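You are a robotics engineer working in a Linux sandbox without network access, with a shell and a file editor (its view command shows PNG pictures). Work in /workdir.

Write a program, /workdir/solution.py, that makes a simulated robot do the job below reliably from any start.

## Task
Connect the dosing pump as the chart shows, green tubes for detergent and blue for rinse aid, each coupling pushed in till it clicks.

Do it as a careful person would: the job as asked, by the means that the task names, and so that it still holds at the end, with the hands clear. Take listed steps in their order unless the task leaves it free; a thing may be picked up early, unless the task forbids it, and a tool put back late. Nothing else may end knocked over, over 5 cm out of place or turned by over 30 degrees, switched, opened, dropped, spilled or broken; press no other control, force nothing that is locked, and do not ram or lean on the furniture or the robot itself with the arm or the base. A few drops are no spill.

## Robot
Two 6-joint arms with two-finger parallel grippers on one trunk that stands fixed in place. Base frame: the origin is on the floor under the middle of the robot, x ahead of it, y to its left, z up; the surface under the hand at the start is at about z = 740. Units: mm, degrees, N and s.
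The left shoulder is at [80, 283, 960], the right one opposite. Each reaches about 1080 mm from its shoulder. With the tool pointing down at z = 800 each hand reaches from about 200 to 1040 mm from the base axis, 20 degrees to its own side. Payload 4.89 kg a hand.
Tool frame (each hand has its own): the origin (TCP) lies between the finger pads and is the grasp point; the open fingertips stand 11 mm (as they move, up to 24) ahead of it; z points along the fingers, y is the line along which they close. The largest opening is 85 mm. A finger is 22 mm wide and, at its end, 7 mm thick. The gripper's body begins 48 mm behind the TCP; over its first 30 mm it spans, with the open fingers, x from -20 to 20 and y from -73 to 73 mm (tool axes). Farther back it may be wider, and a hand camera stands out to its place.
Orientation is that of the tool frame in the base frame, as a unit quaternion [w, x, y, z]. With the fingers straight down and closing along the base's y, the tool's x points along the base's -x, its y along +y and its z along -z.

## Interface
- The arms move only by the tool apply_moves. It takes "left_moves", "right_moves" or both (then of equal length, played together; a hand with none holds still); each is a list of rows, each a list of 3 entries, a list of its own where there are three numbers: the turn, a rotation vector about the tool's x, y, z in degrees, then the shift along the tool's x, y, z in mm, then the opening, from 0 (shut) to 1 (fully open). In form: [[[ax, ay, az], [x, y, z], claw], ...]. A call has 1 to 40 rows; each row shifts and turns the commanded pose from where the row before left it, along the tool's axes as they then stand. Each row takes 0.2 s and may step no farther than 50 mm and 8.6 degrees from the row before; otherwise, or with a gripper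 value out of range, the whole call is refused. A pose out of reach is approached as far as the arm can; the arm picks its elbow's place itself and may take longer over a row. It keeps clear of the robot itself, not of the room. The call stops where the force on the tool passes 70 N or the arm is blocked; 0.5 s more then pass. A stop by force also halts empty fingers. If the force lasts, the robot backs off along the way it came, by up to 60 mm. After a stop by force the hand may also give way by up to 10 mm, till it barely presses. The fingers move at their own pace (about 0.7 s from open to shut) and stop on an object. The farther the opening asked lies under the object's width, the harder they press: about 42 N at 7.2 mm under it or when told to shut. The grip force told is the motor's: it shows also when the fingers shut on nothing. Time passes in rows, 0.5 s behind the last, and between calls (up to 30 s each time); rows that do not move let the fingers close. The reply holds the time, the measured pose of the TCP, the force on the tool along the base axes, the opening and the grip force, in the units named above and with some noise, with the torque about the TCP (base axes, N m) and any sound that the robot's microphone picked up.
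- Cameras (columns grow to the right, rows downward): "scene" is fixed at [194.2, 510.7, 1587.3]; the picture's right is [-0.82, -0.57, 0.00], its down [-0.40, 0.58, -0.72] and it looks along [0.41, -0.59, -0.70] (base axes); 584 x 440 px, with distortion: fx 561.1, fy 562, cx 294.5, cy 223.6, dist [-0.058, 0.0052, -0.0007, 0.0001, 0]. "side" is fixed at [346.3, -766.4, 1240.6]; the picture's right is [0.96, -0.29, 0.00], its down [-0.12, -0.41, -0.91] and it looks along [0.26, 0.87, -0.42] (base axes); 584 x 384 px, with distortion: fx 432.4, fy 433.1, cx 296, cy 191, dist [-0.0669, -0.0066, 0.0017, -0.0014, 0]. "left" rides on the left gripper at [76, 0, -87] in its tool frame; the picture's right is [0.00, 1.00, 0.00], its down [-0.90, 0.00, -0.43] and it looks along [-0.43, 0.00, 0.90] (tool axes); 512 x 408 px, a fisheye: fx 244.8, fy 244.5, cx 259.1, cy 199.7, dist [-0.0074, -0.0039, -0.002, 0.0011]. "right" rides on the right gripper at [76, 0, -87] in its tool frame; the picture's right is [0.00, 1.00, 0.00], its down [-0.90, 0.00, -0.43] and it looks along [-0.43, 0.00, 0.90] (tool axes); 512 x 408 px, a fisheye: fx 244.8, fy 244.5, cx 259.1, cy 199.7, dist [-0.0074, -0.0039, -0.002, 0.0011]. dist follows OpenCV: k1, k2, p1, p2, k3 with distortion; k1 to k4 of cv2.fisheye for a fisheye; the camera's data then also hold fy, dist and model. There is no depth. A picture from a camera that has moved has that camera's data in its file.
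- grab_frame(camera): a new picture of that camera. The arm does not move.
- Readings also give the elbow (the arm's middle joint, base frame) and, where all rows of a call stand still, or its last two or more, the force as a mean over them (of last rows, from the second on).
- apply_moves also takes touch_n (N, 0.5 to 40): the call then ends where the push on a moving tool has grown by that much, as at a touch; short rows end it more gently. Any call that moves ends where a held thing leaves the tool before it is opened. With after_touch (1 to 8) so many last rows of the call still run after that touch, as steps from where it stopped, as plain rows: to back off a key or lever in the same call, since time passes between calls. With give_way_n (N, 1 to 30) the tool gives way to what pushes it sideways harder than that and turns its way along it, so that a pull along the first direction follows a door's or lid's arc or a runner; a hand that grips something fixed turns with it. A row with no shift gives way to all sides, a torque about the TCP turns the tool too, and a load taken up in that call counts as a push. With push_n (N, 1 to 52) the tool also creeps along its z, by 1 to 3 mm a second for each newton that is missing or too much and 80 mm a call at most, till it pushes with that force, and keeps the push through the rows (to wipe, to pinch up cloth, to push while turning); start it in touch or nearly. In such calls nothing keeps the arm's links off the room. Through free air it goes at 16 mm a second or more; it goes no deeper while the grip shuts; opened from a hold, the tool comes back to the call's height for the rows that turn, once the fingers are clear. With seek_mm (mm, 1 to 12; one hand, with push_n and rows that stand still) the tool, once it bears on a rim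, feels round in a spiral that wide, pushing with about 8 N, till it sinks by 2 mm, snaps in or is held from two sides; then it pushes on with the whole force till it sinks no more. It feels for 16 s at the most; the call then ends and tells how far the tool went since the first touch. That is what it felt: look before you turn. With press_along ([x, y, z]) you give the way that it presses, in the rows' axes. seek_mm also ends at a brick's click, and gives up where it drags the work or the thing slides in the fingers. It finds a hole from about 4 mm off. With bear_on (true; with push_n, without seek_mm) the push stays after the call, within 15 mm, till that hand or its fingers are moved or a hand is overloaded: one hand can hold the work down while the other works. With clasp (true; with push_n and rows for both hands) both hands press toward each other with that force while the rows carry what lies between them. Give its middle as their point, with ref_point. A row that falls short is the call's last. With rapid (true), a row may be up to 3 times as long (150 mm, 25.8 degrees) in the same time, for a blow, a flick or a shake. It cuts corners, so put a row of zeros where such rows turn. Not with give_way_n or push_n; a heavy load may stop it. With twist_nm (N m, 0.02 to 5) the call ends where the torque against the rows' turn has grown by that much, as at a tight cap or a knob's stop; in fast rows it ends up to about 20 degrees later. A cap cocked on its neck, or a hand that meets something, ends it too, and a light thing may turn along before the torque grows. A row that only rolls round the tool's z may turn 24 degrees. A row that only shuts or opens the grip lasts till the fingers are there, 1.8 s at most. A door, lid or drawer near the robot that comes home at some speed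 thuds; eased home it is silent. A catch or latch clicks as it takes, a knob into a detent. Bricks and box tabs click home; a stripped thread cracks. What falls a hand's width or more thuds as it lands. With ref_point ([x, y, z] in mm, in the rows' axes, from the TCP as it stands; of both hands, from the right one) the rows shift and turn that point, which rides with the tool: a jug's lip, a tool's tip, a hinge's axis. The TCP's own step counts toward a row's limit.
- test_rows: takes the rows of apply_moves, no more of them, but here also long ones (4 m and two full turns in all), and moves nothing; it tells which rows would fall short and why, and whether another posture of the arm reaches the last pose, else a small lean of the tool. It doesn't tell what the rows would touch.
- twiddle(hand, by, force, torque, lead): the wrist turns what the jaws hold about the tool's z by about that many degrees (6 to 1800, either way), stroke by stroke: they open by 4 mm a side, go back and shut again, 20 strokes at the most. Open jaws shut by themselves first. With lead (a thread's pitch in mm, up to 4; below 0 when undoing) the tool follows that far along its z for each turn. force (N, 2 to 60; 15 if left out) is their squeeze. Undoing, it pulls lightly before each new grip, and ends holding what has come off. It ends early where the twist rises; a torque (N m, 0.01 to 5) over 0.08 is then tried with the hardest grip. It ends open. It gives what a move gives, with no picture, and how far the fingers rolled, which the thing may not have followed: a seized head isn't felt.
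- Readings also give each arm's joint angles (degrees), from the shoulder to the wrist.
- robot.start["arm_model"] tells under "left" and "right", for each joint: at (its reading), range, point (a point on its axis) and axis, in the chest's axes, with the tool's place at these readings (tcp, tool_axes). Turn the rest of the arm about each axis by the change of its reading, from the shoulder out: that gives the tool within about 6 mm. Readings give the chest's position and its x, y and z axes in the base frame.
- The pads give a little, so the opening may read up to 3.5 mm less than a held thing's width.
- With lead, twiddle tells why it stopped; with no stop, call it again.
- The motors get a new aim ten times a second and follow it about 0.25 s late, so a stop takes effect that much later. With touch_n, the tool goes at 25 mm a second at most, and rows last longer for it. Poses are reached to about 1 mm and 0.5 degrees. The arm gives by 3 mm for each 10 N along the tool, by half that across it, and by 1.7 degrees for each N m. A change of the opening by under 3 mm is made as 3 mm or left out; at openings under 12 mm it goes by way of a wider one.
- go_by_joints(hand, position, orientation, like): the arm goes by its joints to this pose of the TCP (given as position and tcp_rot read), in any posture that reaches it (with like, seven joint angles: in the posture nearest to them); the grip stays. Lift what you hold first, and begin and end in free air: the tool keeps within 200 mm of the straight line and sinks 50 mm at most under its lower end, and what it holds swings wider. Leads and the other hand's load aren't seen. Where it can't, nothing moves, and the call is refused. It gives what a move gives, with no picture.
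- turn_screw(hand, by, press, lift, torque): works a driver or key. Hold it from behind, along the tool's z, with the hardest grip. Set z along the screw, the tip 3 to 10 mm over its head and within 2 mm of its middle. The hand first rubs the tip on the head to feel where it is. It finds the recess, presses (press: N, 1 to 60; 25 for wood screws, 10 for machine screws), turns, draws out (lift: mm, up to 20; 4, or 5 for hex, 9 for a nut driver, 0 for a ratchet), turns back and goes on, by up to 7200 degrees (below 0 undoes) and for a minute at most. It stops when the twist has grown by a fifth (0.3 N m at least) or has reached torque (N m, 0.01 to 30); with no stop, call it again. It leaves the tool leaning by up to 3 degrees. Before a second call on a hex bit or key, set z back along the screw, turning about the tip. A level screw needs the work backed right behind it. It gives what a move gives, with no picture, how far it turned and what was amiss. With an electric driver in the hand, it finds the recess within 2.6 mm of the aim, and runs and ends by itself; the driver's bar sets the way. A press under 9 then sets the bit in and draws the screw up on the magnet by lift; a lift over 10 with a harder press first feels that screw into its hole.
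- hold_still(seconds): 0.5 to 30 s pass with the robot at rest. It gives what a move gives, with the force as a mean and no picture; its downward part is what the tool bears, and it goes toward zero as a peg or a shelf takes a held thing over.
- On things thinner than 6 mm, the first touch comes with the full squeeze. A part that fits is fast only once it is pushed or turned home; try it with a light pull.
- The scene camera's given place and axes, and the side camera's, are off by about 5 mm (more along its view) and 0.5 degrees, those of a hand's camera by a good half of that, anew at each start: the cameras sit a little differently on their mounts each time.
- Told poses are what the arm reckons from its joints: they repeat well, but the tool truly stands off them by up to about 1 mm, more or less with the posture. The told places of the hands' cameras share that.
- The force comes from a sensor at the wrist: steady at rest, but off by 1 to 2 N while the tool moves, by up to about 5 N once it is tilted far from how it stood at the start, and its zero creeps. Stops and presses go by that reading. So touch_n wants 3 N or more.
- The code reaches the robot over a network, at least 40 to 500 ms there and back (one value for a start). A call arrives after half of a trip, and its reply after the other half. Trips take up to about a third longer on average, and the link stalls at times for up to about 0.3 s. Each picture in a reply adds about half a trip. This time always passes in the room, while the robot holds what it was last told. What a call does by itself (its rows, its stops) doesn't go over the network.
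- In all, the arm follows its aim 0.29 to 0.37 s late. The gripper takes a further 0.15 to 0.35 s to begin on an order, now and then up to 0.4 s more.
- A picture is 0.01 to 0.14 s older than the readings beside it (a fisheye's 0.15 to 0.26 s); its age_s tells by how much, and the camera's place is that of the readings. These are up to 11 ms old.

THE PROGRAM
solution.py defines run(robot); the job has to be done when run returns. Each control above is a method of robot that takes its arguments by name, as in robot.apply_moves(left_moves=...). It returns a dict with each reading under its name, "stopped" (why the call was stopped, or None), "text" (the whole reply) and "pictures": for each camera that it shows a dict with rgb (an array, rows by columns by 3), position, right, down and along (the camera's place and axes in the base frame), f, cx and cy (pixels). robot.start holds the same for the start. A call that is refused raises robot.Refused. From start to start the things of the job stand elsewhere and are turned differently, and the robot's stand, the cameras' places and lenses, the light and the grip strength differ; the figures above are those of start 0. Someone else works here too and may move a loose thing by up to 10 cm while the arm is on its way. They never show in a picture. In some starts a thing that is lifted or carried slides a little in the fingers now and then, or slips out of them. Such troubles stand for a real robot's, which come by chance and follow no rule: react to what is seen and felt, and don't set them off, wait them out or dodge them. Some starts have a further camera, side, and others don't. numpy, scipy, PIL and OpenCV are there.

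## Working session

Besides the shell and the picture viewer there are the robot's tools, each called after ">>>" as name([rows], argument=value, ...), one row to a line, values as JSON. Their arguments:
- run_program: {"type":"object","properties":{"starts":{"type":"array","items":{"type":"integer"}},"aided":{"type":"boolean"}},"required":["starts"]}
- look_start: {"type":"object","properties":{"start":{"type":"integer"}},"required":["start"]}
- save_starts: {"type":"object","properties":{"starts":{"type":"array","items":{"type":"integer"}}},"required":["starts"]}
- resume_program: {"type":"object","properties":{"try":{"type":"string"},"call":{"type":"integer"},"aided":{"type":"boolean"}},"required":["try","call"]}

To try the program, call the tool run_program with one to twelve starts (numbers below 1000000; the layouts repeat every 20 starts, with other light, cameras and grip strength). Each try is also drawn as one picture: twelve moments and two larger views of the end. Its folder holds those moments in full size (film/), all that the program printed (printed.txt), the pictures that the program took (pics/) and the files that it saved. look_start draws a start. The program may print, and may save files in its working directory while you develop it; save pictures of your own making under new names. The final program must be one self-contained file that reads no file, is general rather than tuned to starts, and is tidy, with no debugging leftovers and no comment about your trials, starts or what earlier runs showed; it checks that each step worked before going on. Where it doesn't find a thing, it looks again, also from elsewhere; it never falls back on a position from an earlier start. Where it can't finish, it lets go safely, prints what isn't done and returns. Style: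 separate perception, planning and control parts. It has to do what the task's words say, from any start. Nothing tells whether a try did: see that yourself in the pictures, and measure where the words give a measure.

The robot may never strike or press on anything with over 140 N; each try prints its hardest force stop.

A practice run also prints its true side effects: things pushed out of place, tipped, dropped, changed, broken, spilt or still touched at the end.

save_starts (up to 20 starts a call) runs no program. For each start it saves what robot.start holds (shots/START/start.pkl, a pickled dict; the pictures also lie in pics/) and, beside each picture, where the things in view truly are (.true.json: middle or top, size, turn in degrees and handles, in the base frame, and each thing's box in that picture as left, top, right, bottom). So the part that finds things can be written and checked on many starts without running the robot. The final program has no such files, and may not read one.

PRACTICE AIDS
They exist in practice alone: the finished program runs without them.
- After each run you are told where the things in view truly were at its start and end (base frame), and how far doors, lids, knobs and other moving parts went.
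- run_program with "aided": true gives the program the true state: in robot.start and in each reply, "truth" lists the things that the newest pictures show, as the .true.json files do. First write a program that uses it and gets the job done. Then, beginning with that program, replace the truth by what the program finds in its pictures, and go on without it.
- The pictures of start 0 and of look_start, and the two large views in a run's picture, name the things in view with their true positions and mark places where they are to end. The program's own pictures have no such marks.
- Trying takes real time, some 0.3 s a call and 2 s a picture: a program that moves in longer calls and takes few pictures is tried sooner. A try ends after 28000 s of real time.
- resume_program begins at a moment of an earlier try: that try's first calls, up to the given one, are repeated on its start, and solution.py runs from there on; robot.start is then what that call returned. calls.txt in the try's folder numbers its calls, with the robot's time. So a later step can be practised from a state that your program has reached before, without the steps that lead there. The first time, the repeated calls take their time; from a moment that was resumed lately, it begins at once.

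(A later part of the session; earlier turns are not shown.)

```bash
cd /workdir && cat src/p7_job.py
```

```text
# ----------------------------------------------------------------------------
# The job
# ----------------------------------------------------------------------------

STANDOFF = 42.0
CARRY_Z = TABLE_Z + 105.0
HANG_HEIGHT = 410.0
GUARD_N, ENTRY_N, LATCH_N = 6.0, 10.0, 25.0
MAX_STEPS = 24

# Camera places before the pump for a survey: ahead, toward the colour's side, and the tool's tilt.
SURVEYS = (((-80, 200, -14), (-200, 90, 4), (-265, 290, 12)),
           ((-90, 110, -14), (-270, 170, 6), (-170, 330, 0)),
           ((-190, -90, 0), (-100, 130, -12), (-290, 200, 0), (-190, 430, 0)))


class Bench:
    """What both arms know: where the pump, the boxes and the tubes are."""

    def __init__(self, robot):
        readings = dict(robot.start)
        self.arms = {"green": Arm(robot, "left", readings), "blue": Arm(robot, "right", readings)}
        self.pump, self.boxes = None, {}
        self.tubes = {colour: points_of([]) for colour in COLOURS}

    def find_row(self):
        """Looks down with both hands, from other places too if need be, for the pump and boxes."""
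        for x, spread, tilt in ((545, 170, 20), (460, 210, 22), (620, 150, 24), (520, 260, 10)):
            for colour, arm in self.arms.items():
                arm.travel(Pose(np.array([x, COLOURS[colour] * spread, TABLE_Z + 360]), 0, tilt), 0)
            views = [arm.look() for arm in self.arms.values()]
            self.pump = spot_pump(views)
            if self.pump and all([self.find_box(colour, views) for colour in COLOURS]):
                return
        raise Setback("the pump and its boxes were not found")

    def find_box(self, colour, views):
        beside = self.pump.shifted(-30, COLOURS[colour] * 330, 0)
        guesses = [(self.boxes[colour], (8, 8, 0, 5, 0))] if colour in self.boxes else []
        for guess, spread in guesses + [(beside, (40, 40, 0, 20, 0)), (beside, (70, 70, 0, 35, 0))]:
            box = spot_box(views, colour, guess, spread)
            if box:
                self.boxes[colour] = box
                for arm in self.arms.values():
                    arm.planner.obstacles = obstacles(self.pump, self.boxes.values())
                return True
        return False

    def park(self, colour):
        arm = self.arms[colour]
        arm.opening = FULL_OPENING
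        arm.travel(Pose(self.pump.at(-190, COLOURS[colour] * 410, 320), self.pump.heading), CLEAR_Z)


class Line:
    """Connects the two tubes of one colour with the arm on their side."""

    def __init__(self, bench, colour):
        self.bench, self.colour, self.side = bench, colour, COLOURS[colour]
        self.arm = bench.arms[colour]
        self.pump, self.ports = bench.pump, {}
        self.latched, self.made, self.failures = set(), [], []
        self.chooser = None

    # Looking

    def view_from(self, x, y, height, tilt):
        """A picture from this place before the pump (y toward this line's side), or from near it."""
        arm = self.arm
        arm.opening = FULL_OPENING
        for ahead, rise in ((0, 0), (-40, 40), (40, 20), (-100, 100), (90, 40)):
            eye = self.pump.at(x + ahead, self.side * y, height + rise - PORT_HEIGHT)
            pose = Pose.looking_from(eye, self.pump.heading, tilt)
            crossing = min(CLEAR_Z, max(pose.position[2], arm.pose.position[2]))
            if (arm.planner.clearance(pose, FULL_OPENING) > 20
                    and arm.planner.route(arm.joints, arm.pose, pose, FULL_OPENING, crossing)):
                self.approach(pose, crossing)
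                return arm.look()
        raise Setback("there is no room to look")

    def calibrate(self):
        """Finds the camera's true place from the fingertips, seen against the bare bench."""
        pictures = []
        for x, y in ((-250, 330), (-240, 250), (-270, 170), (-230, 90), (-260, 0)):
            pictures.append(self.view_from(x, y, 320, -12).picture)
            brightest = dict(pictures[0], rgb=np.max([picture["rgb"] for picture in pictures], 0))
            offset, seen = camera_offset(brightest, CAMERA_PLACE, CAMERA_AXES)
            if len(pictures) > 1 and seen > 0.2:
                self.arm.camera_place = CAMERA_PLACE + offset
                return

    def measure_ports(self):
        """Measures the pump's and the injector's ports, and reads which is IN and which OUT."""
        for back, aside in ((0, 0), (-25, -20), (-10, 25)):
            views = [self.view_from(x + back, y + aside, height, 28)
                     for x, y, height in ((-230, 0, 185), (-200, 58, 145), (-200, 190, 145))]
            pump = measure(views, pump_outlines, self.pump, (7, 6, 3, 2, 0))
            guess = pump and pump.shifted(0, self.side * INJECTOR_SPACING / 2, 0)
            injector = pump and measure(views, injector_outlines, guess, (2, 5, 0, 0, 0))
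            if injector:
                ports = [pump.shifted(0, y, 0) for y in pump_port_places(self.colour)]
                ports.sort(key=lambda port: reads_out(views[:2], port))
                self.pump, self.ports = pump, {"IN": ports[0], "OUT": ports[1], "injector": injector}
                for frame in (pump, *self.ports.values()):
                    frame.origin[2] = TABLE_Z + PORT_HEIGHT
                return
        raise Setback("the ports were not seen clearly")

    def find_box(self, views):
        if not self.bench.find_box(self.colour, views):
            raise Setback("the box was not found")
        self.ports["box"] = self.bench.boxes[self.colour]

    def survey(self, places):
        """Looks at the bench and works out how this colour's tubes lie."""
        arm, bench = self.arm, self.bench
        views = [self.view_from(x, y, 320, tilt) for x, y, tilt in places]
        self.find_box(views)
        sight = Sight(views, self.pump, bench.boxes.values())
        ends = see_ends(sight, self.colour, self.ports)
        bench.tubes[self.colour] = points_of(ends)
        foreign = np.vstack([points for colour, points in bench.tubes.items() if colour != self.colour])
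        self.chooser = Chooser(arm.planner, arm.joints, arm.pose, sight, ends, foreign, self.failures)
        self.latched &= set(self.chooser.seated)
        self.made = self.chooser.connected(self.latched)

    # Moving

    def approach(self, goal, height):
        """Travels to a pose; under the boxes' tops it feels its way, as they may have been moved."""
        poses = self.arm.route(goal, height)
        free = len(poses)
        while free and poses[free - 1].position[2] < CLEAR_Z - 1:
            free -= 1
        self.arm.go(*poses[:free])
        self.arm.go(*poses[free:], touch_n=GUARD_N)

    def carry(self, goal, height):
        """Travels with a coupling, gently enough to pull no other one out."""
        self.arm.go(*self.arm.route(goal, height), touch_n=GUARD_N)
        self.check_hold()

    def check_hold(self):
        if not 12.5 < self.arm.width < 17.5:
            raise Setback("the coupling is not in the fingers")

    def pick(self, end):
        """Takes a coupling by its barrel, after two nearer looks."""
        arm, views, coupling = self.arm, [], replace(end.frame, pitch=0)
        arm.opening = PICK_OPENING
        for height, crossing, spread in ((130, CLEAR_Z, (6, 6, 0, 8, 0)), (35, 0, (3, 2, 3, 4, 4))):
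            self.approach(Pose.holding(coupling).moved(height * UP), crossing)
            views.append(arm.look())
            coupling = measure_coupling(views, self.colour, coupling, spread)
            if coupling is None:
                raise Setback("the coupling is no longer where it was")
        if end.port:
            coupling = Frame(coupling.origin, end.frame.heading)
        elif coupling.origin[2] < LYING_Z + 3 and abs(coupling.pitch) < 9:
            lying = Frame(np.append(coupling.origin[:2], LYING_Z), coupling.heading)
            coupling = measure_coupling(views, self.colour, lying, (3, 2, 0, 3, 0)) or lying
        goal = Pose.holding(coupling)
        arm.go(goal.moved(18 * UP))
        arm.settle(goal.moved(18 * UP))
        arm.follow([goal], touch_n=4)
        if arm.pose.position[2] > goal.position[2] + 3.5:
            raise Setback("something lies under the fingers")
        arm.grip(0)
        self.check_hold()

    def bring_tube(self, name, curl):
        """Lifts a loose tube clear of the others and lays it down before a port, in a loop
        that leaves its other end lying free."""
        def over(x, y, height):
            return Pose.holding(self.ports[name].shifted(x, y, height - PORT_HEIGHT))

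        back = -90 - self.pump.to_local(self.ports[name].origin)[0]
        hanging = over(back, 130 * curl, HANG_HEIGHT)
        self.carry(hanging, hanging.position[2])
        if name == "box":
            self.find_box([self.arm.look()])
        way = [over(back, 130 * curl, 300), over(-STANDOFF, 0, 100)]
        arm = self.arm
        if arm.planner.joints_after(arm.joints, [arm.pose, *way], arm.width, 3) is None:
            raise Setback("there is no room to lay the tube down")
        arm.go(*way, touch_n=GUARD_N)

    def sight_port(self, name):
        """Stands the held coupling before a port and finds the hole; gives the port's frame."""
        for _ in range(2):
            port = self.ports[name]
            self.carry(Pose.holding(port.shifted(-STANDOFF, 0, 0)), CARRY_Z)
            hole = measure_hole(self.arm.look(), port)
            if hole or name != "box":
                return hole or port
            self.carry(Pose.holding(port.shifted(-140, 0, 160)), CARRY_Z)
            self.find_box([self.arm.look()])
        return self.ports[name]

    def insert(self, port, may_slide):
        """Puts the held coupling's tip into a port and pushes till it clicks."""
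        arm = self.arm

        def depth():
            return port.to_local(arm.pose.coupling.origin)[0] + TIP_LENGTH

        before = Pose.holding(port.shifted(-TIP_LENGTH - 6, 0, 0))
        arm.go(before, touch_n=GUARD_N)
        arm.settle(before)
        arm.heard = ""
        arm.follow([Pose.holding(port.shifted(-2, 0, 0))], step=1.5, touch_n=ENTRY_N)
        if depth() < 5:
            arm.push(port.forward, ENTRY_N + 1, 2, seek_mm=6)
        if depth() >= 5:
            if may_slide:
                # A brisk push is over before the box has slid far.
                arm.follow([arm.pose.moved(20 * port.forward)])
            for _ in range(8):
                reached = depth()
                if "snap" in arm.heard or arm.push(port.forward, LATCH_N, 7) or depth() < reached + 1:
                    break
        arm.ease_off(port.forward)
        if "snap" not in arm.heard:
            arm.follow([arm.pose.moved(-STANDOFF * port.forward)], step=5)
            raise Setback("the coupling did not click")

    def let_go(self):
        arm = self.arm
        arm.grip(PICK_OPENING)
        pose = arm.pose
        if pose.position[2] < CLEAR_Z:
            arm.go(pose.moved(-45 * pose.rotation[:, 2]), touch_n=2 * GUARD_N)
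            arm.travel(arm.pose.at_height(max(CLEAR_Z, arm.pose.position[2])), 0)

    def lay_down(self, end):
        """Lays what the fingers hold on the bench: a coupling at a free place, if there is one."""
        arm = self.arm
        place = end and self.chooser.place_for(end, arm.pose.coupling)
        try:
            if place:
                self.carry(Pose.holding(place).moved(40 * UP), TABLE_Z + 60)
        finally:
            arm.follow([arm.pose.at_height(TABLE_Z + FINGER_REACH + 2)], touch_n=GUARD_N)

    # Steps

    def plug(self, step):
        self.pick(step.end)
        if not step.end.other.port:
            self.bring_tube(step.port, step.end.curl)
        port = self.sight_port(step.port)
        self.insert(port, step.port == "box" and room_behind(port, self.pump) > 20)
        self.latched.add(step.port)
        self.let_go()
        print(f"{self.colour}: a coupling clicked into {step.port}")

    def unplug(self, step):
        self.pick(step.end)
        self.latched.discard(step.end.port)
        self.arm.go(self.arm.pose.moved(-STANDOFF * step.end.frame.forward), step=4)
        self.lay_down(step.end)
        self.let_go()

    def shift(self, step):
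        arm = self.arm
        arm.opening = PICK_OPENING
        self.approach(step.grip.moved(15 * UP), CLEAR_Z)
        arm.follow([step.grip], touch_n=4)
        arm.grip(2)
        if not 2.6 < arm.width < 17.5:
            raise Setback("the tube is not in the fingers")
        arm.go(*step.way, touch_n=GUARD_N)
        arm.follow([step.goal.moved(UP)], touch_n=4)
        self.let_go()

    def take(self, step):
        """Carries out a step. If it fails, the hand ends empty and clear, and that grasp is shunned."""
        try:
            {Plug: self.plug, Unplug: self.unplug, Shift: self.shift}[type(step)](step)
        except Setback as setback:
            print(f"{self.colour}: {setback}")
            end = getattr(step, "end", None)
            self.failures.append((Pose.holding(replace(end.frame, pitch=0)) if end else step.grip).position)
            if self.arm.opening < PICK_OPENING and self.arm.width > 2.6:
                with contextlib.suppress(Setback):
                    self.lay_down(end)
            self.let_go()

    def connect(self):
        """Surveys and takes steps till both tubes are connected; tells how many steps it took."""
        steps, idle = 0, 0
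        while steps < MAX_STEPS and idle < 2 * len(SURVEYS):
            try:
                if not self.ports:
                    self.calibrate()
                    self.measure_ports()
                self.survey(SURVEYS[idle % len(SURVEYS)])
                if len(self.made) == len(CONNECTIONS):
                    break
                step = next(self.chooser.steps(self.ports, self.latched), None)
                if step is None:
                    self.failures.clear()
                    raise Setback("no end of a tube is to be reached")
                steps, idle = steps + 1, 0
                self.take(step)
            except Setback as setback:
                print(f"{self.colour}: {setback}")
                idle += 1
                with contextlib.suppress(Setback):
                    self.let_go()
        return steps


def run(robot):
    bench, lines = Bench(robot), []
    try:
        bench.find_row()
        bench.park("green")
        lines = [Line(bench, colour) for colour in ("blue", "green")]
        # Work on one colour may upset the other, so each is looked at again after it.
        for turn, line in enumerate(lines * 3):
            steps = line.connect()
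            bench.park(line.colour)
            if turn and not steps:
                break
    except (Setback, robot.Refused) as setback:
        print(f"Stopped: {setback}")
    made = {(line.colour, pair) for line in lines for pair in line.made}
    missing = [f"{colour} {pair[0]} to {pair[1]}" for colour in COLOURS for pair in CONNECTIONS
               if (colour, pair) not in made]
    print("Not done: " + ", ".join(missing) if missing else "All four tubes are connected.")
```

```bash
cd /workdir && cat src/p0_head.py src/p2_row.py src/p5_steps.py
```

```text
"""Connects the dosing pump: each box to its pump's IN, each OUT to its injector.

Parts: geometry, perception (hand cameras only), planning, control, and the job.
Units are mm, degrees and N, in the base frame unless a name says otherwise.
"""
import contextlib
import functools
import itertools
import math
from dataclasses import dataclass, replace

import cv2
import numpy as np
from scipy import ndimage
from scipy.spatial import cKDTree
from scipy.spatial.transform import Rotation

TABLE_Z = 740.0
FORWARD, LEFT, UP = np.eye(3)


# ----------------------------------------------------------------------------
# Geometry
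# ----------------------------------------------------------------------------

def unit(v):
    v = np.asarray(v, float)
    return v / (np.linalg.norm(v, axis=-1, keepdims=True) + 1e-12)


def wrap(degrees):
    return (degrees + 180.0) % 360.0 - 180.0


def level(heading):
    """The level unit vector with this heading."""
    return np.array([math.cos(math.radians(heading)), math.sin(math.radians(heading)), 0.0])


def heading_of(v):
    return math.degrees(math.atan2(v[1], v[0]))


def grid(*ticks):
    """Every combination of these coordinates, as rows."""
    return np.stack(np.meshgrid(*ticks, indexing="ij"), -1).reshape(-1, len(ticks))


def axes(heading, pitch=0.0):
    """Columns forward, left and up for headings and pitches (nose up is positive)."""
    h, p = np.broadcast_arrays(np.radians(heading), np.radians(pitch))
    ch, sh, cp, sp = np.cos(h), np.sin(h), np.cos(p), np.sin(p)
    rows = [[ch * cp, -sh, -ch * sp], [sh * cp, ch, -sh * sp], [sp, 0 * h, cp]]
    return np.stack([np.stack(row, -1) for row in rows], -2)


@dataclass
class Frame:
    """The place of a thing: its origin and the way that its x axis points."""
    origin: np.ndarray
    heading: float = 0.0
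    pitch: float = 0.0

    @property
    def axes(self):
        return axes(self.heading, self.pitch)

    @property
    def forward(self):
        return self.axes[:, 0]

    def at(self, *point):
        return self.to_base(np.array(point, float))

    def to_base(self, points):
        return np.asarray(points, float) @ self.axes.T + self.origin

    def to_local(self, points):
        return (np.asarray(points, float) - self.origin) @ self.axes

    def shifted(self, *point):
        return Frame(self.at(*point), self.heading, self.pitch)


@dataclass
class Block:
    """A box-shaped solid, by its limits in some frame."""
    frame: Frame
    low: tuple
    high: tuple

    def distance(self, points):
        local = self.frame.to_local(points)
        outside = np.maximum(self.low - local, local - self.high)
        return np.linalg.norm(np.maximum(outside, 0), axis=-1) + np.minimum(outside.max(-1), 0)


# ----------------------------------------------------------------------------
# Perception: the pump, the injectors and the boxes
# ----------------------------------------------------------------------------
# A port's frame lies in its mouth and points into it. The pump's frame lies likewise in the
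# middle of its front, and a box's frame is that of its port.

COLOURS = {"green": 1, "blue": -1}
CONNECTIONS = (("box", "IN"), ("injector", "OUT"))
PARTNER = {one: other for pair in CONNECTIONS for one, other in (pair, pair[::-1])}
PORT_HEIGHT, RAIL = 40.0, 114.0
HEAD_SPACING, PORT_SPACING, INJECTOR_SPACING = 116.0, 52.0, 400.0
BOX_LOW, BOX_HIGH = np.array([0.0, -55.0, -40.0]), np.array([110.0, 55.0, 130.0])
BOX_PRINT_LINE = 57.0


def obstacles(pump, boxes):
    """The pump, the injectors, the rail and chart behind them, the bench's left wall, the boxes."""
    injectors = [Block(pump.shifted(0, side * INJECTOR_SPACING / 2, 0), (0, -24, -40), (114, 24, 33))
                 for side in (1, -1)]
    return [Block(pump, (0, -113, -40), (114, 113, 34)), Block(pump, (24, -94, 0), (96, 94, 56)),
            *injectors, Block(pump, (RAIL - 2, -520, -40), (135, 520, 20)),
            Block(pump, (125, -270, -40), (330, 270, 240)),
            Block(pump, (-900, 655, -800), (600, 800, 1200)),
            *(Block(box, BOX_LOW, BOX_HIGH) for box in boxes)]


def room_behind(box, pump):
    """How far a box can slide back before it meets the rail."""
    corners = box.to_base(grid([BOX_HIGH[0]], (BOX_LOW[1], BOX_HIGH[1]), [0]))
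    return RAIL - pump.to_local(corners)[:, 0].max()


def pump_patches():
    patches = []
    for colour, side in COLOURS.items():
        def ring(inner, outer, middle=side * HEAD_SPACING / 2):
            return lambda x, y: abs(np.hypot(x - 60, y - middle) - (inner + outer) / 2) <= (
                outer - inner) / 2

        def strip(near, far, middle=side * HEAD_SPACING / 2):
            return lambda x, y: band((near, far), (0, 38))(x, y - middle)

        hue = colour + " hue"
        patches += [Patch(hue, 53, ring(27, 34), 1.0), Patch(hue, 53, ring(0, 20), -1.0),
                    Patch(hue, 33, strip(10, 21), 1.0), Patch(hue, 33, strip(-2, 5), -1.0)]
    return patches


def spot_pump(views):
    """The pump's rough frame from far pictures, by its heads and name plates; None if unseen."""
    plan = Plan(Frame(np.zeros(3)), (350, 1050), (-450, 450), 3.0)
    headings = np.arange(-30, 31, 3)
    z = TABLE_Z + PORT_HEIGHT
    scores = plan.match(views, pump_patches(), z, headings, 130)
    turn, *cell = np.unravel_index(scores.argmax(), scores.shape)
    return Frame(plan.place(cell, z), headings[turn]) if scores.max() > 0.9 else None


def hole_outline(y=0.0, radius=4.7):
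    return arc("dark", y * LEFT, LEFT, UP, radius, count=16)


def label_outlines(channel, y, z, half_width, half_height):
    outlines = []
    for side in (1, -1):
        row, column = z + side * half_height, y + side * half_width
        outlines += [segment(channel, (0, y - 0.9 * half_width, row),
                             (0, y + 0.9 * half_width, row), side * UP, 5),
                     segment(channel, (0, column, z - 0.8 * half_height),
                             (0, column, z + 0.8 * half_height), side * LEFT, 3)]
    return outlines


def pump_port_places(colour):
    return [COLOURS[colour] * HEAD_SPACING / 2 + side * PORT_SPACING / 2 for side in (1, -1)]


def pump_outlines(view=None, frame=None):
    return [outline for colour in COLOURS for y in pump_port_places(colour)
            for outline in [hole_outline(y), *label_outlines(colour, y, 22, 14.5, 7)]]


def injector_outlines(view=None, frame=None):
    return [hole_outline(radius=4.2), *label_outlines("light", 0, 21.5, 21, 7)]


def measure(views, outlines_of, guess, spread):
    """A thing's frame from near pictures; None if its outlines don't show there."""
    frame = fit(views, outlines_of, guess, spread, reach=7, rounds=20, samples=300)
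    seen = max(contrast(view, outlines_of(view, frame), frame).mean() for view in views)
    return frame if seen > 0.25 else None


def measure_hole(view, port):
    """A port's frame, set right sideways by a near picture of its hole; None if that doesn't show."""
    hole = fit([view], lambda *_: [hole_outline()], port, (0, 2.5, 2.5, 0, 0))
    offset = port.to_local(hole.origin)
    seen = contrast(view, [hole_outline()], hole)[0] > 0.3 and np.abs(offset).max() < 5
    return port.shifted(0, offset[1], 0) if seen else None


def reads_out(views, port):
    """How much the label over a pump's port looks like the longer word, OUT, rather than IN."""
    y, z = np.meshgrid(np.linspace(8.5, 12, 8), np.linspace(18.5, 25.5, 8))
    flanks = np.stack([0 * y, y, z], -1)
    flanks = port.to_base([flanks, flanks * [1, -1, 1]])
    return np.median([view.sample("plain", view.project(flanks)).mean() for view in views])


def box_hits(origins, rotations, eye, rays):
    """For many poses of a box: which rays meet its coloured faces, and which its white front."""
    start = np.einsum("pi,pij->jp", eye - origins, rotations)[..., None].astype(np.float32)
    way = rotations.transpose(2, 0, 1).astype(np.float32) @ rays.T + np.float32(1e-9)
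    first, second = ((np.float32(limit)[:, None, None] - start) / way
                     for limit in (BOX_LOW, BOX_HIGH))
    entry = np.minimum(first, second)
    distance = entry.max(0)
    hit = distance < np.maximum(first, second).min(0)
    white = (entry[0] == distance) & (start[2] + distance * way[2] < BOX_PRINT_LINE)
    return hit & ~white, hit & white


def spot_box(views, colour, guess, spread):
    """A box's frame by the shape of its coloured faces; None if it isn't there."""
    sights = []
    for view in views:
        rows, columns = view.channel("plain").shape
        pixels = np.mgrid[2:columns:4, 2:rows:4].reshape(2, -1).T
        rays = view.ray(pixels)
        tinted = np.clip(2.5 * view.sample(colour + " hue", pixels), 0, 1)
        to_box = guess.at(55, 0, 45) - view.position
        near = np.linalg.norm(np.cross(rays, to_box), axis=1) < 120 + 2.5 * max(spread[:2])
        keep = near & (rays @ to_box > 0) & ((tinted > 0.5) | (view.sample("plain", pixels) > 0.45))
        sights.append((view.position, rays[keep].astype(np.float32), 2 * tinted[keep] - 1))

    def agreement(origins, rotations):
        gain, count = 0, 0
        for eye, rays, tinted in sights:
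            coloured, white = box_hits(origins, rotations, eye, rays)
            gain = gain + coloured @ tinted - white @ np.maximum(tinted, 0)
            count = count + coloured.sum(1)
        return gain, count

    frame = search(lambda origins, rotations, *_: agreement(origins, rotations)[0], guess, spread,
                   rounds=14, samples=160)
    gain, count = agreement(frame.origin[None], frame.axes[None])
    return frame if count[0] > 100 and gain[0] > 0.65 * count[0] else None


# ----------------------------------------------------------------------------
# Planning: what to do next
# ----------------------------------------------------------------------------

PICK_OPENING = 30.0
FINGER_REACH = 24.0
LIFT = 25.0
CLEAR_Z = TABLE_Z + 215.0
LYING_Z = TABLE_Z + BARREL_RADIUS

BESIDE_BARREL = grid(range(-31, 0, 5), (-25, -21, -18, -15, 15, 18, 21, 25), (-5, 1))
BESIDE_TUBE = grid(range(-12, 13, 4), (-24, -20, -16, -12, 12, 16, 20, 24), [0])
ROUND_COUPLING = grid(range(-70, 26, 5), range(-35, 36, 5), [-5])


@dataclass
class Plug:
    end: End
    port: str


@dataclass
class Unplug:
    end: End


@dataclass
class Shift:
    """Takes a tube by its body and moves it, to bring an end within reach."""
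    grip: Pose
    way: list
    goal: Pose


class Chooser:
    """Picks the next step for one colour from what a survey showed."""

    def __init__(self, planner, joints, pose, sight, ends, foreign, failures):
        self.planner, self.joints, self.pose = planner, joints, pose
        self.sight, self.ends, self.foreign = sight, ends, foreign
        self.failures = cKDTree(np.reshape(failures, (-1, 3)))
        self.seated = {end.port: end for end in ends if end.port}

    def connected(self, latched):
        """The connections that are made."""
        return [(one, other) for one, other in CONNECTIONS
                if {one, other} <= latched & set(self.seated) and self.seated[one].other.port == other]

    def steps(self, ports, latched):
        """The steps that would help, the best first."""
        for name, end in self.seated.items():
            partner = self.seated.get(PARTNER[name])
            if name not in latched or end.other.port not in (None, PARTNER[name]):
                yield Unplug(end)
                return
            if partner and partner is not end.other:
                yield Unplug(partner if end.other.shown else end)
                return
        loose = [end for end in self.ends if not end.port]
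        trailing = [end for end in loose if end.other.port]
        for end in trailing:
            if self.can_pick(end):
                yield Plug(end, PARTNER[end.other.port])
        free_pairs = [pair for pair in CONNECTIONS if not set(pair) & set(self.seated)]
        if free_pairs and not trailing:
            firsts = [self.first_plug(end, free_pairs[0], ports) for end in loose if self.can_pick(end)]
            yield from (step for _, step in sorted(firsts, key=lambda option: option[0]))
        for ends in (trailing, loose):
            shifts = [option for option in map(self.shift, ends) if option]
            yield from (step for _, step in sorted(shifts, key=lambda option: option[0]))

    def first_plug(self, end, pair, ports):
        """The port of a pair for which the tube needn't cross itself, with a cost. The outer
        port is the better one, as the other end then comes to lie in the open middle."""
        name = min(pair, key=lambda name: end.curl * self.sight.pump.to_local(ports[name].origin)[1])
        from_row = -self.sight.pump.to_local(end.frame.origin)[0]
        return 0.3 * from_row + 60 * (name != pair[0]) + 40 * (not end.other.shown), Plug(end, name)

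    def apart_from(self, end):
        return [other for other in self.ends if other not in (end, end.other)]

    def crossed(self, end, frame, half_length, skip):
        """Whether a tube lies in or over the place where the fingers go down."""
        own = end.path[np.abs(np.arange(len(end.path)) - skip) > 5]
        others = points_of(self.apart_from(end))
        barrel = end.other.frame.to_base(grid((-18, -10, -2), [0], [0]))
        local = frame.to_local(np.vstack([own, others, barrel, self.foreign]))
        return np.any((abs(local[:, 0]) < half_length) & (abs(local[:, 1]) < 26))

    def reach(self, pose):
        """The joints with which the arm stands at a grasping pose; None if it can't get there."""
        if self.failures.query(pose.position)[0] < 8 or self.planner.clearance(pose, PICK_OPENING) < 3:
            return None
        route = self.planner.route(self.joints, self.pose, pose, PICK_OPENING, CLEAR_Z)
        return route and route[1]

    def can_pick(self, end):
        frame = replace(end.frame, pitch=0)
        lying = Frame(np.append(frame.origin[:2], LYING_Z), frame.heading)
        return (end.shown and abs(end.frame.pitch) < 15 and frame.origin[2] < LYING_Z + 25
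                and self.sight.pump.to_local(frame.origin)[0] > BENCH_FRONT
                and self.sight.holds_tube(lying.to_base(BESIDE_BARREL)).sum() < 2
                and not self.crossed(end, frame.shifted(-GRASP_BEHIND_FRONT - 2, 0, 0), 20, 0)
                and self.reach(Pose.holding(frame)) is not None)

    def free_places(self):
        """Frames in which a coupling would lie in the open, with its tube along the bench."""
        pump = self.sight.pump
        tubes = cKDTree(np.vstack([points_of(self.ends), self.foreign])[:, :2])
        places = []
        for x, y, turn in grid(range(-230, -95, 26), range(-420, 421, 28), (-90, -65, -40, 40, 65, 90)):
            place = Frame(pump.at(x, y, BARREL_RADIUS - PORT_HEIGHT), pump.heading + turn)
            tail = place.at(-170, 0, 0)
            if (BENCH_FRONT < pump.to_local(tail)[0] and abs(pump.to_local(tail)[1]) < 490
                    and tubes.query(place.to_base([(-5, 0, 0), (-40, 0, 0)])[:, :2])[0].min() > 42):
                places.append(place)
        return places

    def is_good_place(self, place):
        pose = Pose.holding(place)
        return (not self.sight.holds_tube(place.to_base(ROUND_COUPLING)).any()
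                and self.planner.clearance(pose, PICK_OPENING) > 20
                and all(self.planner.kinematics.reaches(self.joints, self.pose, replace(pose, heading=h))
                        for h in (pose.heading - 20, pose.heading + 20)))

    @staticmethod
    def tethered(end, behind, point):
        """The nearest place to a point that the tube can reach, this far behind a loose end."""
        if not end.other.port:
            return point
        anchor = end.other.frame.at(-60, 0, 0)
        slack = 0.85 * (len(end.path) * TRACE_STEP + 2 * BARREL_LENGTH - behind - 60)
        return anchor + unit(point - anchor) * np.clip(slack, 0, np.linalg.norm(point - anchor))

    def has_slack(self, end, behind, point):
        return np.allclose(self.tethered(end, behind, point), point)

    def place_for(self, end, coupling):
        """The nearest good place to lay down a held coupling; None if there is none."""
        def cost(place):
            return np.linalg.norm(place.origin - coupling.origin) + abs(wrap(place.heading - coupling.heading))

        return next((place for place in sorted(self.free_places, key=cost)
                     if self.has_slack(end, 0, place.origin) and self.is_good_place(place)), None)

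    def grips(self, end):
        """The places at which the tube can be taken near an end, each with its cost and its
        distance behind that end, the best first."""
        options = []
        for index in range(2, min(len(end.path) - 2, 40)):
            frame = Frame(end.path[index], heading_of(end.path[index - 2] - end.path[index + 2]))
            behind = BARREL_LENGTH + index * TRACE_STEP
            if (frame.origin[2] < TABLE_Z + 18
                    and self.sight.pump.to_local(frame.origin)[0] > BENCH_FRONT + 12):
                frame.origin = np.append(frame.origin[:2], TABLE_Z + TUBE_RADIUS)
                hemmed = (self.sight.holds_tube(frame.to_base(BESIDE_TUBE)).sum() > 1
                          or self.crossed(end, frame, 18, index))
                options.append((behind + 300 * hemmed, behind, frame))
        return sorted(options, key=lambda option: option[0])

    def shift(self, end):
        """The least move that brings an end to a good place, with its cost; None if there is none."""
        for cost, behind, frame in self.grips(end):
            for flip in (0, 180):
                grip = Pose(frame.origin + (FINGER_REACH - TUBE_RADIUS) * UP,
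                            wrap(frame.heading + flip))
                joints = self.reach(grip) if abs(grip.heading) < 150 else None
                if joints is None:
                    continue
                for more, step, place in self.moves(end, frame, behind, grip)[:60]:
                    if (self.is_good_place(place) and self.planner.clearance(step.goal, PICK_OPENING) > 8
                            and self.planner.joints_after(joints, [grip, *step.way, step.goal],
                                                          PICK_OPENING, 2) is not None):
                        return cost + 0.5 * more, step
        return None

    def moves(self, end, frame, behind, grip):
        """The shifts from a grip that lay the end at free places, each with its cost and that
        place, the best first. An end that hangs over the bench's edge is hoisted on the way."""
        pump, hoist = self.sight.pump, 0.0
        ahead = Frame(frame.to_local(end.frame.origin), wrap(end.frame.heading - frame.heading))
        if pump.to_local(end.frame.origin)[0] < BENCH_FRONT:
            hoist = TUBE_LENGTH - TRACE_STEP * np.sum(pump.to_local(end.path)[:, 0] > BENCH_FRONT)
            ahead = Frame(min(hoist + 20, 200) * FORWARD)
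        others = np.vstack([self.foreign, points_of(self.apart_from(end))])
        raised = cKDTree(others[others[:, 2] > TABLE_Z + 14, :2])
        options = []
        for place in self.free_places:
            turn = wrap(place.heading - ahead.heading - frame.heading)
            point = Frame(place.origin, frame.heading + turn).to_base(-ahead.origin)
            goal = Pose(np.append(point[:2], grip.position[2]), grip.heading + turn)
            if pump.to_local(point)[0] > BENCH_FRONT + 30 and self.has_slack(end, behind, point):
                top = replace(goal, position=self.tethered(end, behind, goal.position + (LIFT + hoist) * UP))
                snags = raised.query(np.linspace(grip.position, goal.position, 20)[:, :2])[0].min() < 20
                cost = (np.linalg.norm(goal.position - grip.position) + 150 * snags
                        + abs(turn) * (0.5 + behind / 100))
                way = [grip.moved(LIFT * UP), top, goal.moved(LIFT * UP)]
                options.append((cost, Shift(grip, way, goal), place))
        return sorted(options, key=lambda option: option[0])
```

```bash
cd /workdir && cat src/p4_plan.py src/p6_ctrl.py dev/rec.py dev/build.sh
```

```text
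# ----------------------------------------------------------------------------
# Planning: poses, reach and clearance
# ----------------------------------------------------------------------------

GRASP_TILT = 28.0
GRASP_BEHIND_FRONT = 15.0
GRASP_REACH = 20.5
CAMERA_PLACE = np.array([76.0, 0.0, -86.7])
CAMERA_AXES = np.array([[0.0, -0.9027, -0.4303], [1.0, 0.0, 0.0], [0.0, -0.4303, 0.9027]])
FULL_OPENING = 85.0
LINK_RADIUS = 60.0


@dataclass
class Pose:
    """A tool's TCP, the heading that it leans toward, and its lean from straight down.
    The fingers close across that heading, and the camera is behind them."""
    position: np.ndarray
    heading: float = 0.0
    tilt: float = 0.0

    @classmethod
    def of(cls, position, rotation):
        heading = wrap(heading_of(rotation[:, 1]) - 90.0)
        tilt = math.atan2(rotation[:, 2] @ level(heading), -rotation[2, 2])
        return cls(position, heading, math.degrees(tilt))

    @classmethod
    def looking_from(cls, eye, heading, tilt):
        pose = cls(eye, heading, tilt)
        return pose.moved(-pose.rotation @ CAMERA_PLACE)

    @classmethod
    def holding(cls, coupling):
        """The pose that has a coupling's barrel between the fingertips."""
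        pose = cls(coupling.at(-GRASP_BEHIND_FRONT, 0, 0), wrap(coupling.heading),
                   GRASP_TILT + coupling.pitch)
        return pose.moved(-GRASP_REACH * pose.rotation[:, 2])

    @property
    def coupling(self):
        """The frame of a coupling that is held in this pose."""
        middle = self.position + GRASP_REACH * self.rotation[:, 2]
        return Frame(middle, self.heading, self.tilt - GRASP_TILT).shifted(GRASP_BEHIND_FRONT, 0, 0)

    @property
    def rotation(self):
        forward, left, up = axes(self.heading, self.tilt).T
        return np.column_stack([-forward, left, -up])

    def moved(self, shift):
        return Pose(self.position + shift, self.heading, self.tilt)

    def at_height(self, z):
        return self.moved((z - self.position[2]) * UP)

    def toward(self, other, step, turn):
        """The poses on the straight way to another, at most step and turn apart."""
        shift, swing, lean = (other.position - self.position, other.heading - self.heading,
                              other.tilt - self.tilt)
        count = math.ceil(max(np.linalg.norm(shift) / step, math.hypot(swing, lean) / turn, 1))
        return [Pose(self.position + t * shift, self.heading + t * swing, self.tilt + t * lean)
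                for t in np.arange(1, count + 1) / count]


class Kinematics:
    """One arm's joints, from the robot's own model of them."""

    def __init__(self, start, side):
        model = start["arm_model"][side]
        self.real = np.linalg.norm(model["axis"], axis=1) > 0.5
        chest = np.array(start["chest axes"])
        self.rest, self.limits = np.array(model["at"])[self.real], np.array(model["range"])[self.real]
        self.points = np.array(model["point"])[self.real] @ chest + start["chest position"]
        self.axes = unit(np.array(model["axis"])[self.real] @ chest)
        self.tcp = np.array(model["tcp"]) @ chest + start["chest position"]
        self.tool = (np.array(model["tool_axes"]) @ chest).T

    def forward(self, joints):
        """The TCP, the tool's axes, and each joint's point and axis."""
        turns = Rotation.from_rotvec(self.axes * np.radians(joints - self.rest)[:, None]).as_matrix()
        rotation, shift, points, directions = np.eye(3), np.zeros(3), [], []
        for point, axis, turn in zip(self.points, self.axes, turns):
            points.append(rotation @ point + shift)
            directions.append(rotation @ axis)
            rotation = rotation @ turn
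            shift = points[-1] - rotation @ point
        return (rotation @ self.tcp + shift, rotation @ self.tool, np.array(points),
                np.array(directions))

    def solve(self, pose, joints):
        """The joints near the given ones that reach a pose, and their points; None if none do."""
        for _ in range(12):
            tcp, tool, points, directions = self.forward(joints)
            turn = Rotation.from_matrix(pose.rotation @ tool.T).as_rotvec()
            error = np.concatenate([pose.position - tcp, 300 * turn])
            if np.linalg.norm(error) < 1.0:
                spare = np.minimum(joints - self.limits[:, 0], self.limits[:, 1] - joints)
                return (joints, points) if spare.min() > 4 else None
            jacobian = np.hstack([np.cross(directions, tcp - points), 300 * directions]).T
            change = np.linalg.solve(jacobian.T @ jacobian + 100 * np.eye(6), jacobian.T @ error)
            joints = joints + np.clip(np.degrees(change), -20, 20)
        return None

    def reaches(self, joints, start, goal):
        """Whether the arm can go straight from one pose to another, the room aside."""
        for pose in start.toward(goal, 80, 25):
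            solution = self.solve(pose, joints)
            if solution is None:
                return False
            joints = solution[0]
        return True


@functools.cache
def hand_points(opening):
    """Points on the hand's surface, in the tool frame."""
    half = opening / 2
    parts = [((-11, 11), half + 8, (-12, 23)), ((-18, 18), half + 28, (-48, -12)),
             ((-20, 20), 62 + opening / 8, (-97, -48)), ((-55, -30), 18, (-118, -80)),
             ((35, 98), 15, (-115, -79)), ((-42, 42), 42, (-200, -97)), ((-55, 55), 55, (-300, -200))]
    points = []
    for x, y, z in parts:
        ticks = [np.linspace(low, high, 2 + int((high - low) / 14)) for low, high in (x, (-y, y), z)]
        grid = np.stack(np.meshgrid(*ticks, indexing="ij"), -1)
        shell = np.ones(grid.shape[:3], bool)
        shell[1:-1, 1:-1, 1:-1] = False
        points.append(grid[shell])
    return np.vstack(points)


class Planner:
    """Tells which ways an arm can take among the obstacles."""

    def __init__(self, kinematics):
        self.kinematics = kinematics
        self.obstacles = []

    def clearance(self, pose, opening):
        points = hand_points(round(opening)) @ pose.rotation.T + pose.position
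        return min((block.distance(points).min() for block in self.obstacles), default=np.inf)

    def joints_after(self, joints, poses, opening, margin):
        """The joints at the end of a way through these poses; None if it is barred."""
        for start, end in zip(poses, poses[1:]):
            for pose in start.toward(end, 25, 10):
                solution = self.kinematics.solve(pose, joints)
                if solution is None or self.clearance(pose, opening) < margin:
                    return None
                joints, points = solution
                links = np.linspace(points[2:5], points[3:6], 8).reshape(-1, 3)
                if any(block.distance(links).min() < LINK_RADIUS + 10 for block in self.obstacles):
                    return None
        return joints

    def route(self, joints, start, goal, opening, height):
        """Up, across and down, no lower than this height: the poses and the last joints, or None."""
        margin = min(10, self.clearance(start, opening) - 1, self.clearance(goal, opening) - 1)
        lowest = max(height, min(start.position[2], goal.position[2]))
        for z in (lowest, lowest + 50, lowest + 120, lowest + 200):
            rise, fall = (pose.at_height(max(z, pose.position[2])) for pose in (start, goal))
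            middles = [[], [replace(rise, position=fall.position)], [replace(fall, position=rise.position)]]
            for middle in middles:
                poses = [start, rise, *middle, fall, goal]
                end = self.joints_after(joints, poses, opening, margin)
                if end is not None:
                    return poses[1:], end
        return None


# ----------------------------------------------------------------------------
# Control
# ----------------------------------------------------------------------------

GIVE_PER_NEWTON = 0.33


class Setback(Exception):
    """A step didn't work; the job looks again and goes on from what it sees."""


class Arm:
    """One arm with its gripper and camera."""

    def __init__(self, robot, side, readings):
        self.robot, self.side, self.readings = robot, side, readings
        self.planner = Planner(Kinematics(robot.start, side))
        self.opening = FULL_OPENING
        self.camera_place = CAMERA_PLACE
        self.heard = ""

    def read(self, name):
        return np.array(self.readings[f"{self.side}_{name}"], float)

    @property
    def rotation(self):
        return Rotation.from_quat(np.roll(self.read("tcp_rot"), -1)).as_matrix()

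    @property
    def pose(self):
        return Pose.of(self.read("position"), self.rotation)

    @property
    def joints(self):
        return self.read("joint angles")[self.planner.kinematics.real]

    @property
    def width(self):
        return float(self.read("gripper_width"))

    def look(self):
        """A picture, after a rest, as pictures are older than the readings beside them."""
        self.robot.hold_still(seconds=0.5)
        reply = self.robot.grab_frame(camera=self.side)
        self.readings.update(reply)
        picture = reply["pictures"][self.side]
        u, _, vt = np.linalg.svd(np.column_stack([picture[k] for k in ("right", "down", "along")]))
        tool = u @ vt @ CAMERA_AXES.T
        return View(picture, self.read("position") + tool @ self.camera_place, u @ vt)

    def play(self, rows, **options):
        """Runs rows; tells why they were stopped, if they were."""
        for first in range(0, len(rows), 40):
            reply = self.robot.apply_moves(**{self.side + "_moves": rows[first:first + 40]}, **options)
            self.readings.update(reply)
            self.heard += "".join(line for line in reply["text"].splitlines() if "heard" in line)
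            if reply["stopped"]:
                return reply["stopped"]
        return None

    def follow(self, poses, step=45.0, turn=8.0, **options):
        """Goes straight from pose to pose; tells why it was stopped, if it was."""
        rows, last, rotation = [], self.pose, self.rotation
        for goal in poses:
            if rows and np.allclose(goal.position, last.position) and np.allclose(goal.rotation, rotation):
                continue
            for pose in last.toward(goal, step, turn):
                swing = Rotation.from_matrix(rotation.T @ pose.rotation).as_rotvec(degrees=True)
                rows.append([swing.tolist(), ((pose.position - last.position) @ rotation).tolist(),
                             self.opening / FULL_OPENING])
                last, rotation = pose, pose.rotation
        return self.play(rows, **options)

    def go(self, *poses, **options):
        """Goes through free air."""
        if not poses:
            return
        for way in (poses, poses[-1:]):
            stopped = self.follow(way, **options)
            if stopped:
                raise Setback(f"the {self.side} arm was stopped: {stopped}")
            if np.linalg.norm(self.pose.position - poses[-1].position) < 4:
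                return
        raise Setback(f"the {self.side} arm fell short")

    def settle(self, pose):
        """Makes up for what the last move missed; small moves overshoot, so only in part."""
        miss = pose.position - self.pose.position
        if np.linalg.norm(miss) > 0.7:
            self.go(pose.moved(-0.4 * unit(miss)))

    def route(self, goal, height):
        """The poses of a way round the obstacles that crosses no lower than this height."""
        route = self.planner.route(self.joints, self.pose, goal, max(self.width, self.opening), height)
        if route is None:
            raise Setback(f"the {self.side} arm finds no clear way")
        return route[0]

    def travel(self, goal, height):
        self.go(*self.route(goal, height))

    def still_rows(self, count):
        return [[[0, 0, 0], [0, 0, 0], self.opening / FULL_OPENING]] * count

    def grip(self, opening):
        self.opening = opening
        self.play(self.still_rows(1))

    def push(self, direction, force, rows, **options):
        return self.play(self.still_rows(rows), push_n=force,
                         press_along=(direction @ self.rotation).tolist(), **options)

    def ease_off(self, direction):
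        """Takes back what the arm has given under a push, so that it won't spring on when freed."""
        load = -self.read("ft_force") @ direction
        if load > 3:
            back = -GIVE_PER_NEWTON * (load - 1) * direction @ self.rotation
            self.play([[[0, 0, 0], back.tolist(), self.opening / FULL_OPENING]])

# ---- recorder
import pickle,time
REC={'n':0,'truth':None}
_run=run
class _Robot:
    def __init__(s,r): s.r=r; s.start=r.start; s.Refused=r.Refused
    def __getattr__(s,k): return getattr(s.r,k)
_look=Arm.look
def _look2(self):
    v=_look(self)
    import inspect
    tag='/'.join(f.function for f in inspect.stack()[1:4])
    REC['truth']=self.readings.get('truth')
    pic=dict(v.picture,rgb=cv2.imencode('.png',np.asarray(v.picture['rgb']))[1])
    pickle.dump(dict(pic=pic,tag=tag,cam=self.side,position=v.position,rotation=v.rotation,state={k:x for k,x in self.readings.items() if k not in('pictures','arm_model')}),open(f"snap{REC['n']:03d}.pkl",'wb'))
    v.n=REC['n']; REC['n']+=1
    return v
Arm.look=_look2
_play=Arm.play
_mv=open('moves.txt','w')
def _play2(self,rows,**o):
    st=_play(self,rows,**o);p=self.pose
    _print(f"[{REC['n']}] t={self.readings['clock']} {self.side} n={len(rows)} {({k:v for k,v in o.items() if k!='press_along'})} p={p.position.round(1)} h={p.heading:.1f} tilt={p.tilt:.1f} F={self.read('ft_force')} w={self.width} stop={st} {[l for l in self.readings['text'].splitlines() if 'heard' in l]}",file=_mv,flush=True)
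    return st
Arm.play=_play2
_follow=Arm.follow
def _follow2(self,poses,*a,**o):
    st=_follow(self,poses,*a,**o);_print('      err',(self.pose.position-poses[-1].position).round(1),file=_mv);return st
Arm.follow=_follow2
_print=print
_log=open('log.txt','w')
def print(*a,**k):
    _print(f"[{REC['n']}]",*a,file=_log,flush=True)
    if str(a[0]).startswith(('Not done','All four','Stopped')): _print(*a)
def run(robot):
    t=time.time()
    try: _run(robot)
    except Exception:
        import traceback; print(traceback.format_exc()); _print(traceback.format_exc()[-400:])
    print('real',round(time.time()-t),'cpu',round(time.process_time()))

def _truth_err(arm,colour,frame):
    cs=[c for c in (REC['truth'] or []) if c['name']==colour+' coupling']
    if not cs: return ''
    c=min(cs,key=lambda c:np.linalg.norm(np.array(c['centre'])-frame.at(-10,0,0)))
    return f"err {(frame.to_local(c['centre'])+[10,0,0]).round(1)} tilt {c['tilt']}"
def _fr(f): return (f.origin,f.heading,f.pitch)
_survey=Line.survey
def _survey2(self,places):
    _survey(self,places);c=self.chooser;E=c.ends
    REC['sv']=dict(col=self.colour,snaps=[v.n for v in c.sight.views],pump=_fr(self.pump),ports={k:_fr(v) for k,v in self.ports.items()},boxes=[_fr(b) for b in self.bench.boxes.values()],foreign=c.foreign,latched=set(self.latched),failures=list(self.failures),
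        ends=[dict(frame=_fr(e.frame),port=e.port,path=e.path,shown=e.shown,other=E.index(e.other)) for e in E],step=None)
    REC.setdefault('svs',[]).append(REC['sv']);pickle.dump(REC['svs'],open('surveys.pkl','wb'))
    print('survey',self.colour,'t',self.arm.readings['clock'],'box',self.pump.to_local(self.ports['box'].origin).round()[:2],round(self.ports['box'].heading),[(e.port or (*self.pump.to_local(e.frame.origin).round().astype(int).tolist(),round(wrap(e.frame.heading)),'' if e.shown else 'lost')) for e in E])
Line.survey=_survey2
_take=Line.take
def _take2(self,st):
    if hasattr(st,'end'): d=dict(kind=type(st).__name__,port=getattr(st,'port',''),end=_fr(st.end.frame))
    else: d=dict(kind='Shift',port='',grip=(st.grip.position,st.grip.heading),goal=(st.goal.position,st.goal.heading))
    REC['sv']['step']=d;pickle.dump(REC['svs'],open('surveys.pkl','wb'))
    print('STEP',d['kind'],d['port']);_take(self,st)
Line.take=_take2
_pick=Line.pick
def _pick2(self,end):
    _pick(self,end);print('  picked',self.arm.width,round(self.arm.pose.position[2]-740,1),round(self.arm.pose.tilt,1),_truth_err(self.arm,self.colour,self.arm.pose.coupling))
Line.pick=_pick2
_insert=Line.insert
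def _insert2(self,port,*a):
    print('  inhand',self.arm.width,_truth_err(self.arm,self.colour,self.arm.pose.coupling),a)
    try: _insert(self,port,*a)
    finally: print('  inserted',port.to_local(self.arm.pose.coupling.origin).round(1),self.arm.heard)
Line.insert=_insert2
_hole=measure_hole
def measure_hole(view,port):
    h=_hole(view,port);print('  hole',h and port.to_local(h.origin)[1].round(1));return h
_push=Arm.push
def _push2(self,d,f,r,**o):
    if o: print('  SEEK')
    return _push(self,d,f,r,**o)
Arm.push=_push2
cd /workdir && cat src/p*.py dev/rec.py > solution.py && python3 -m py_compile solution.py && wc -l solution.py
```

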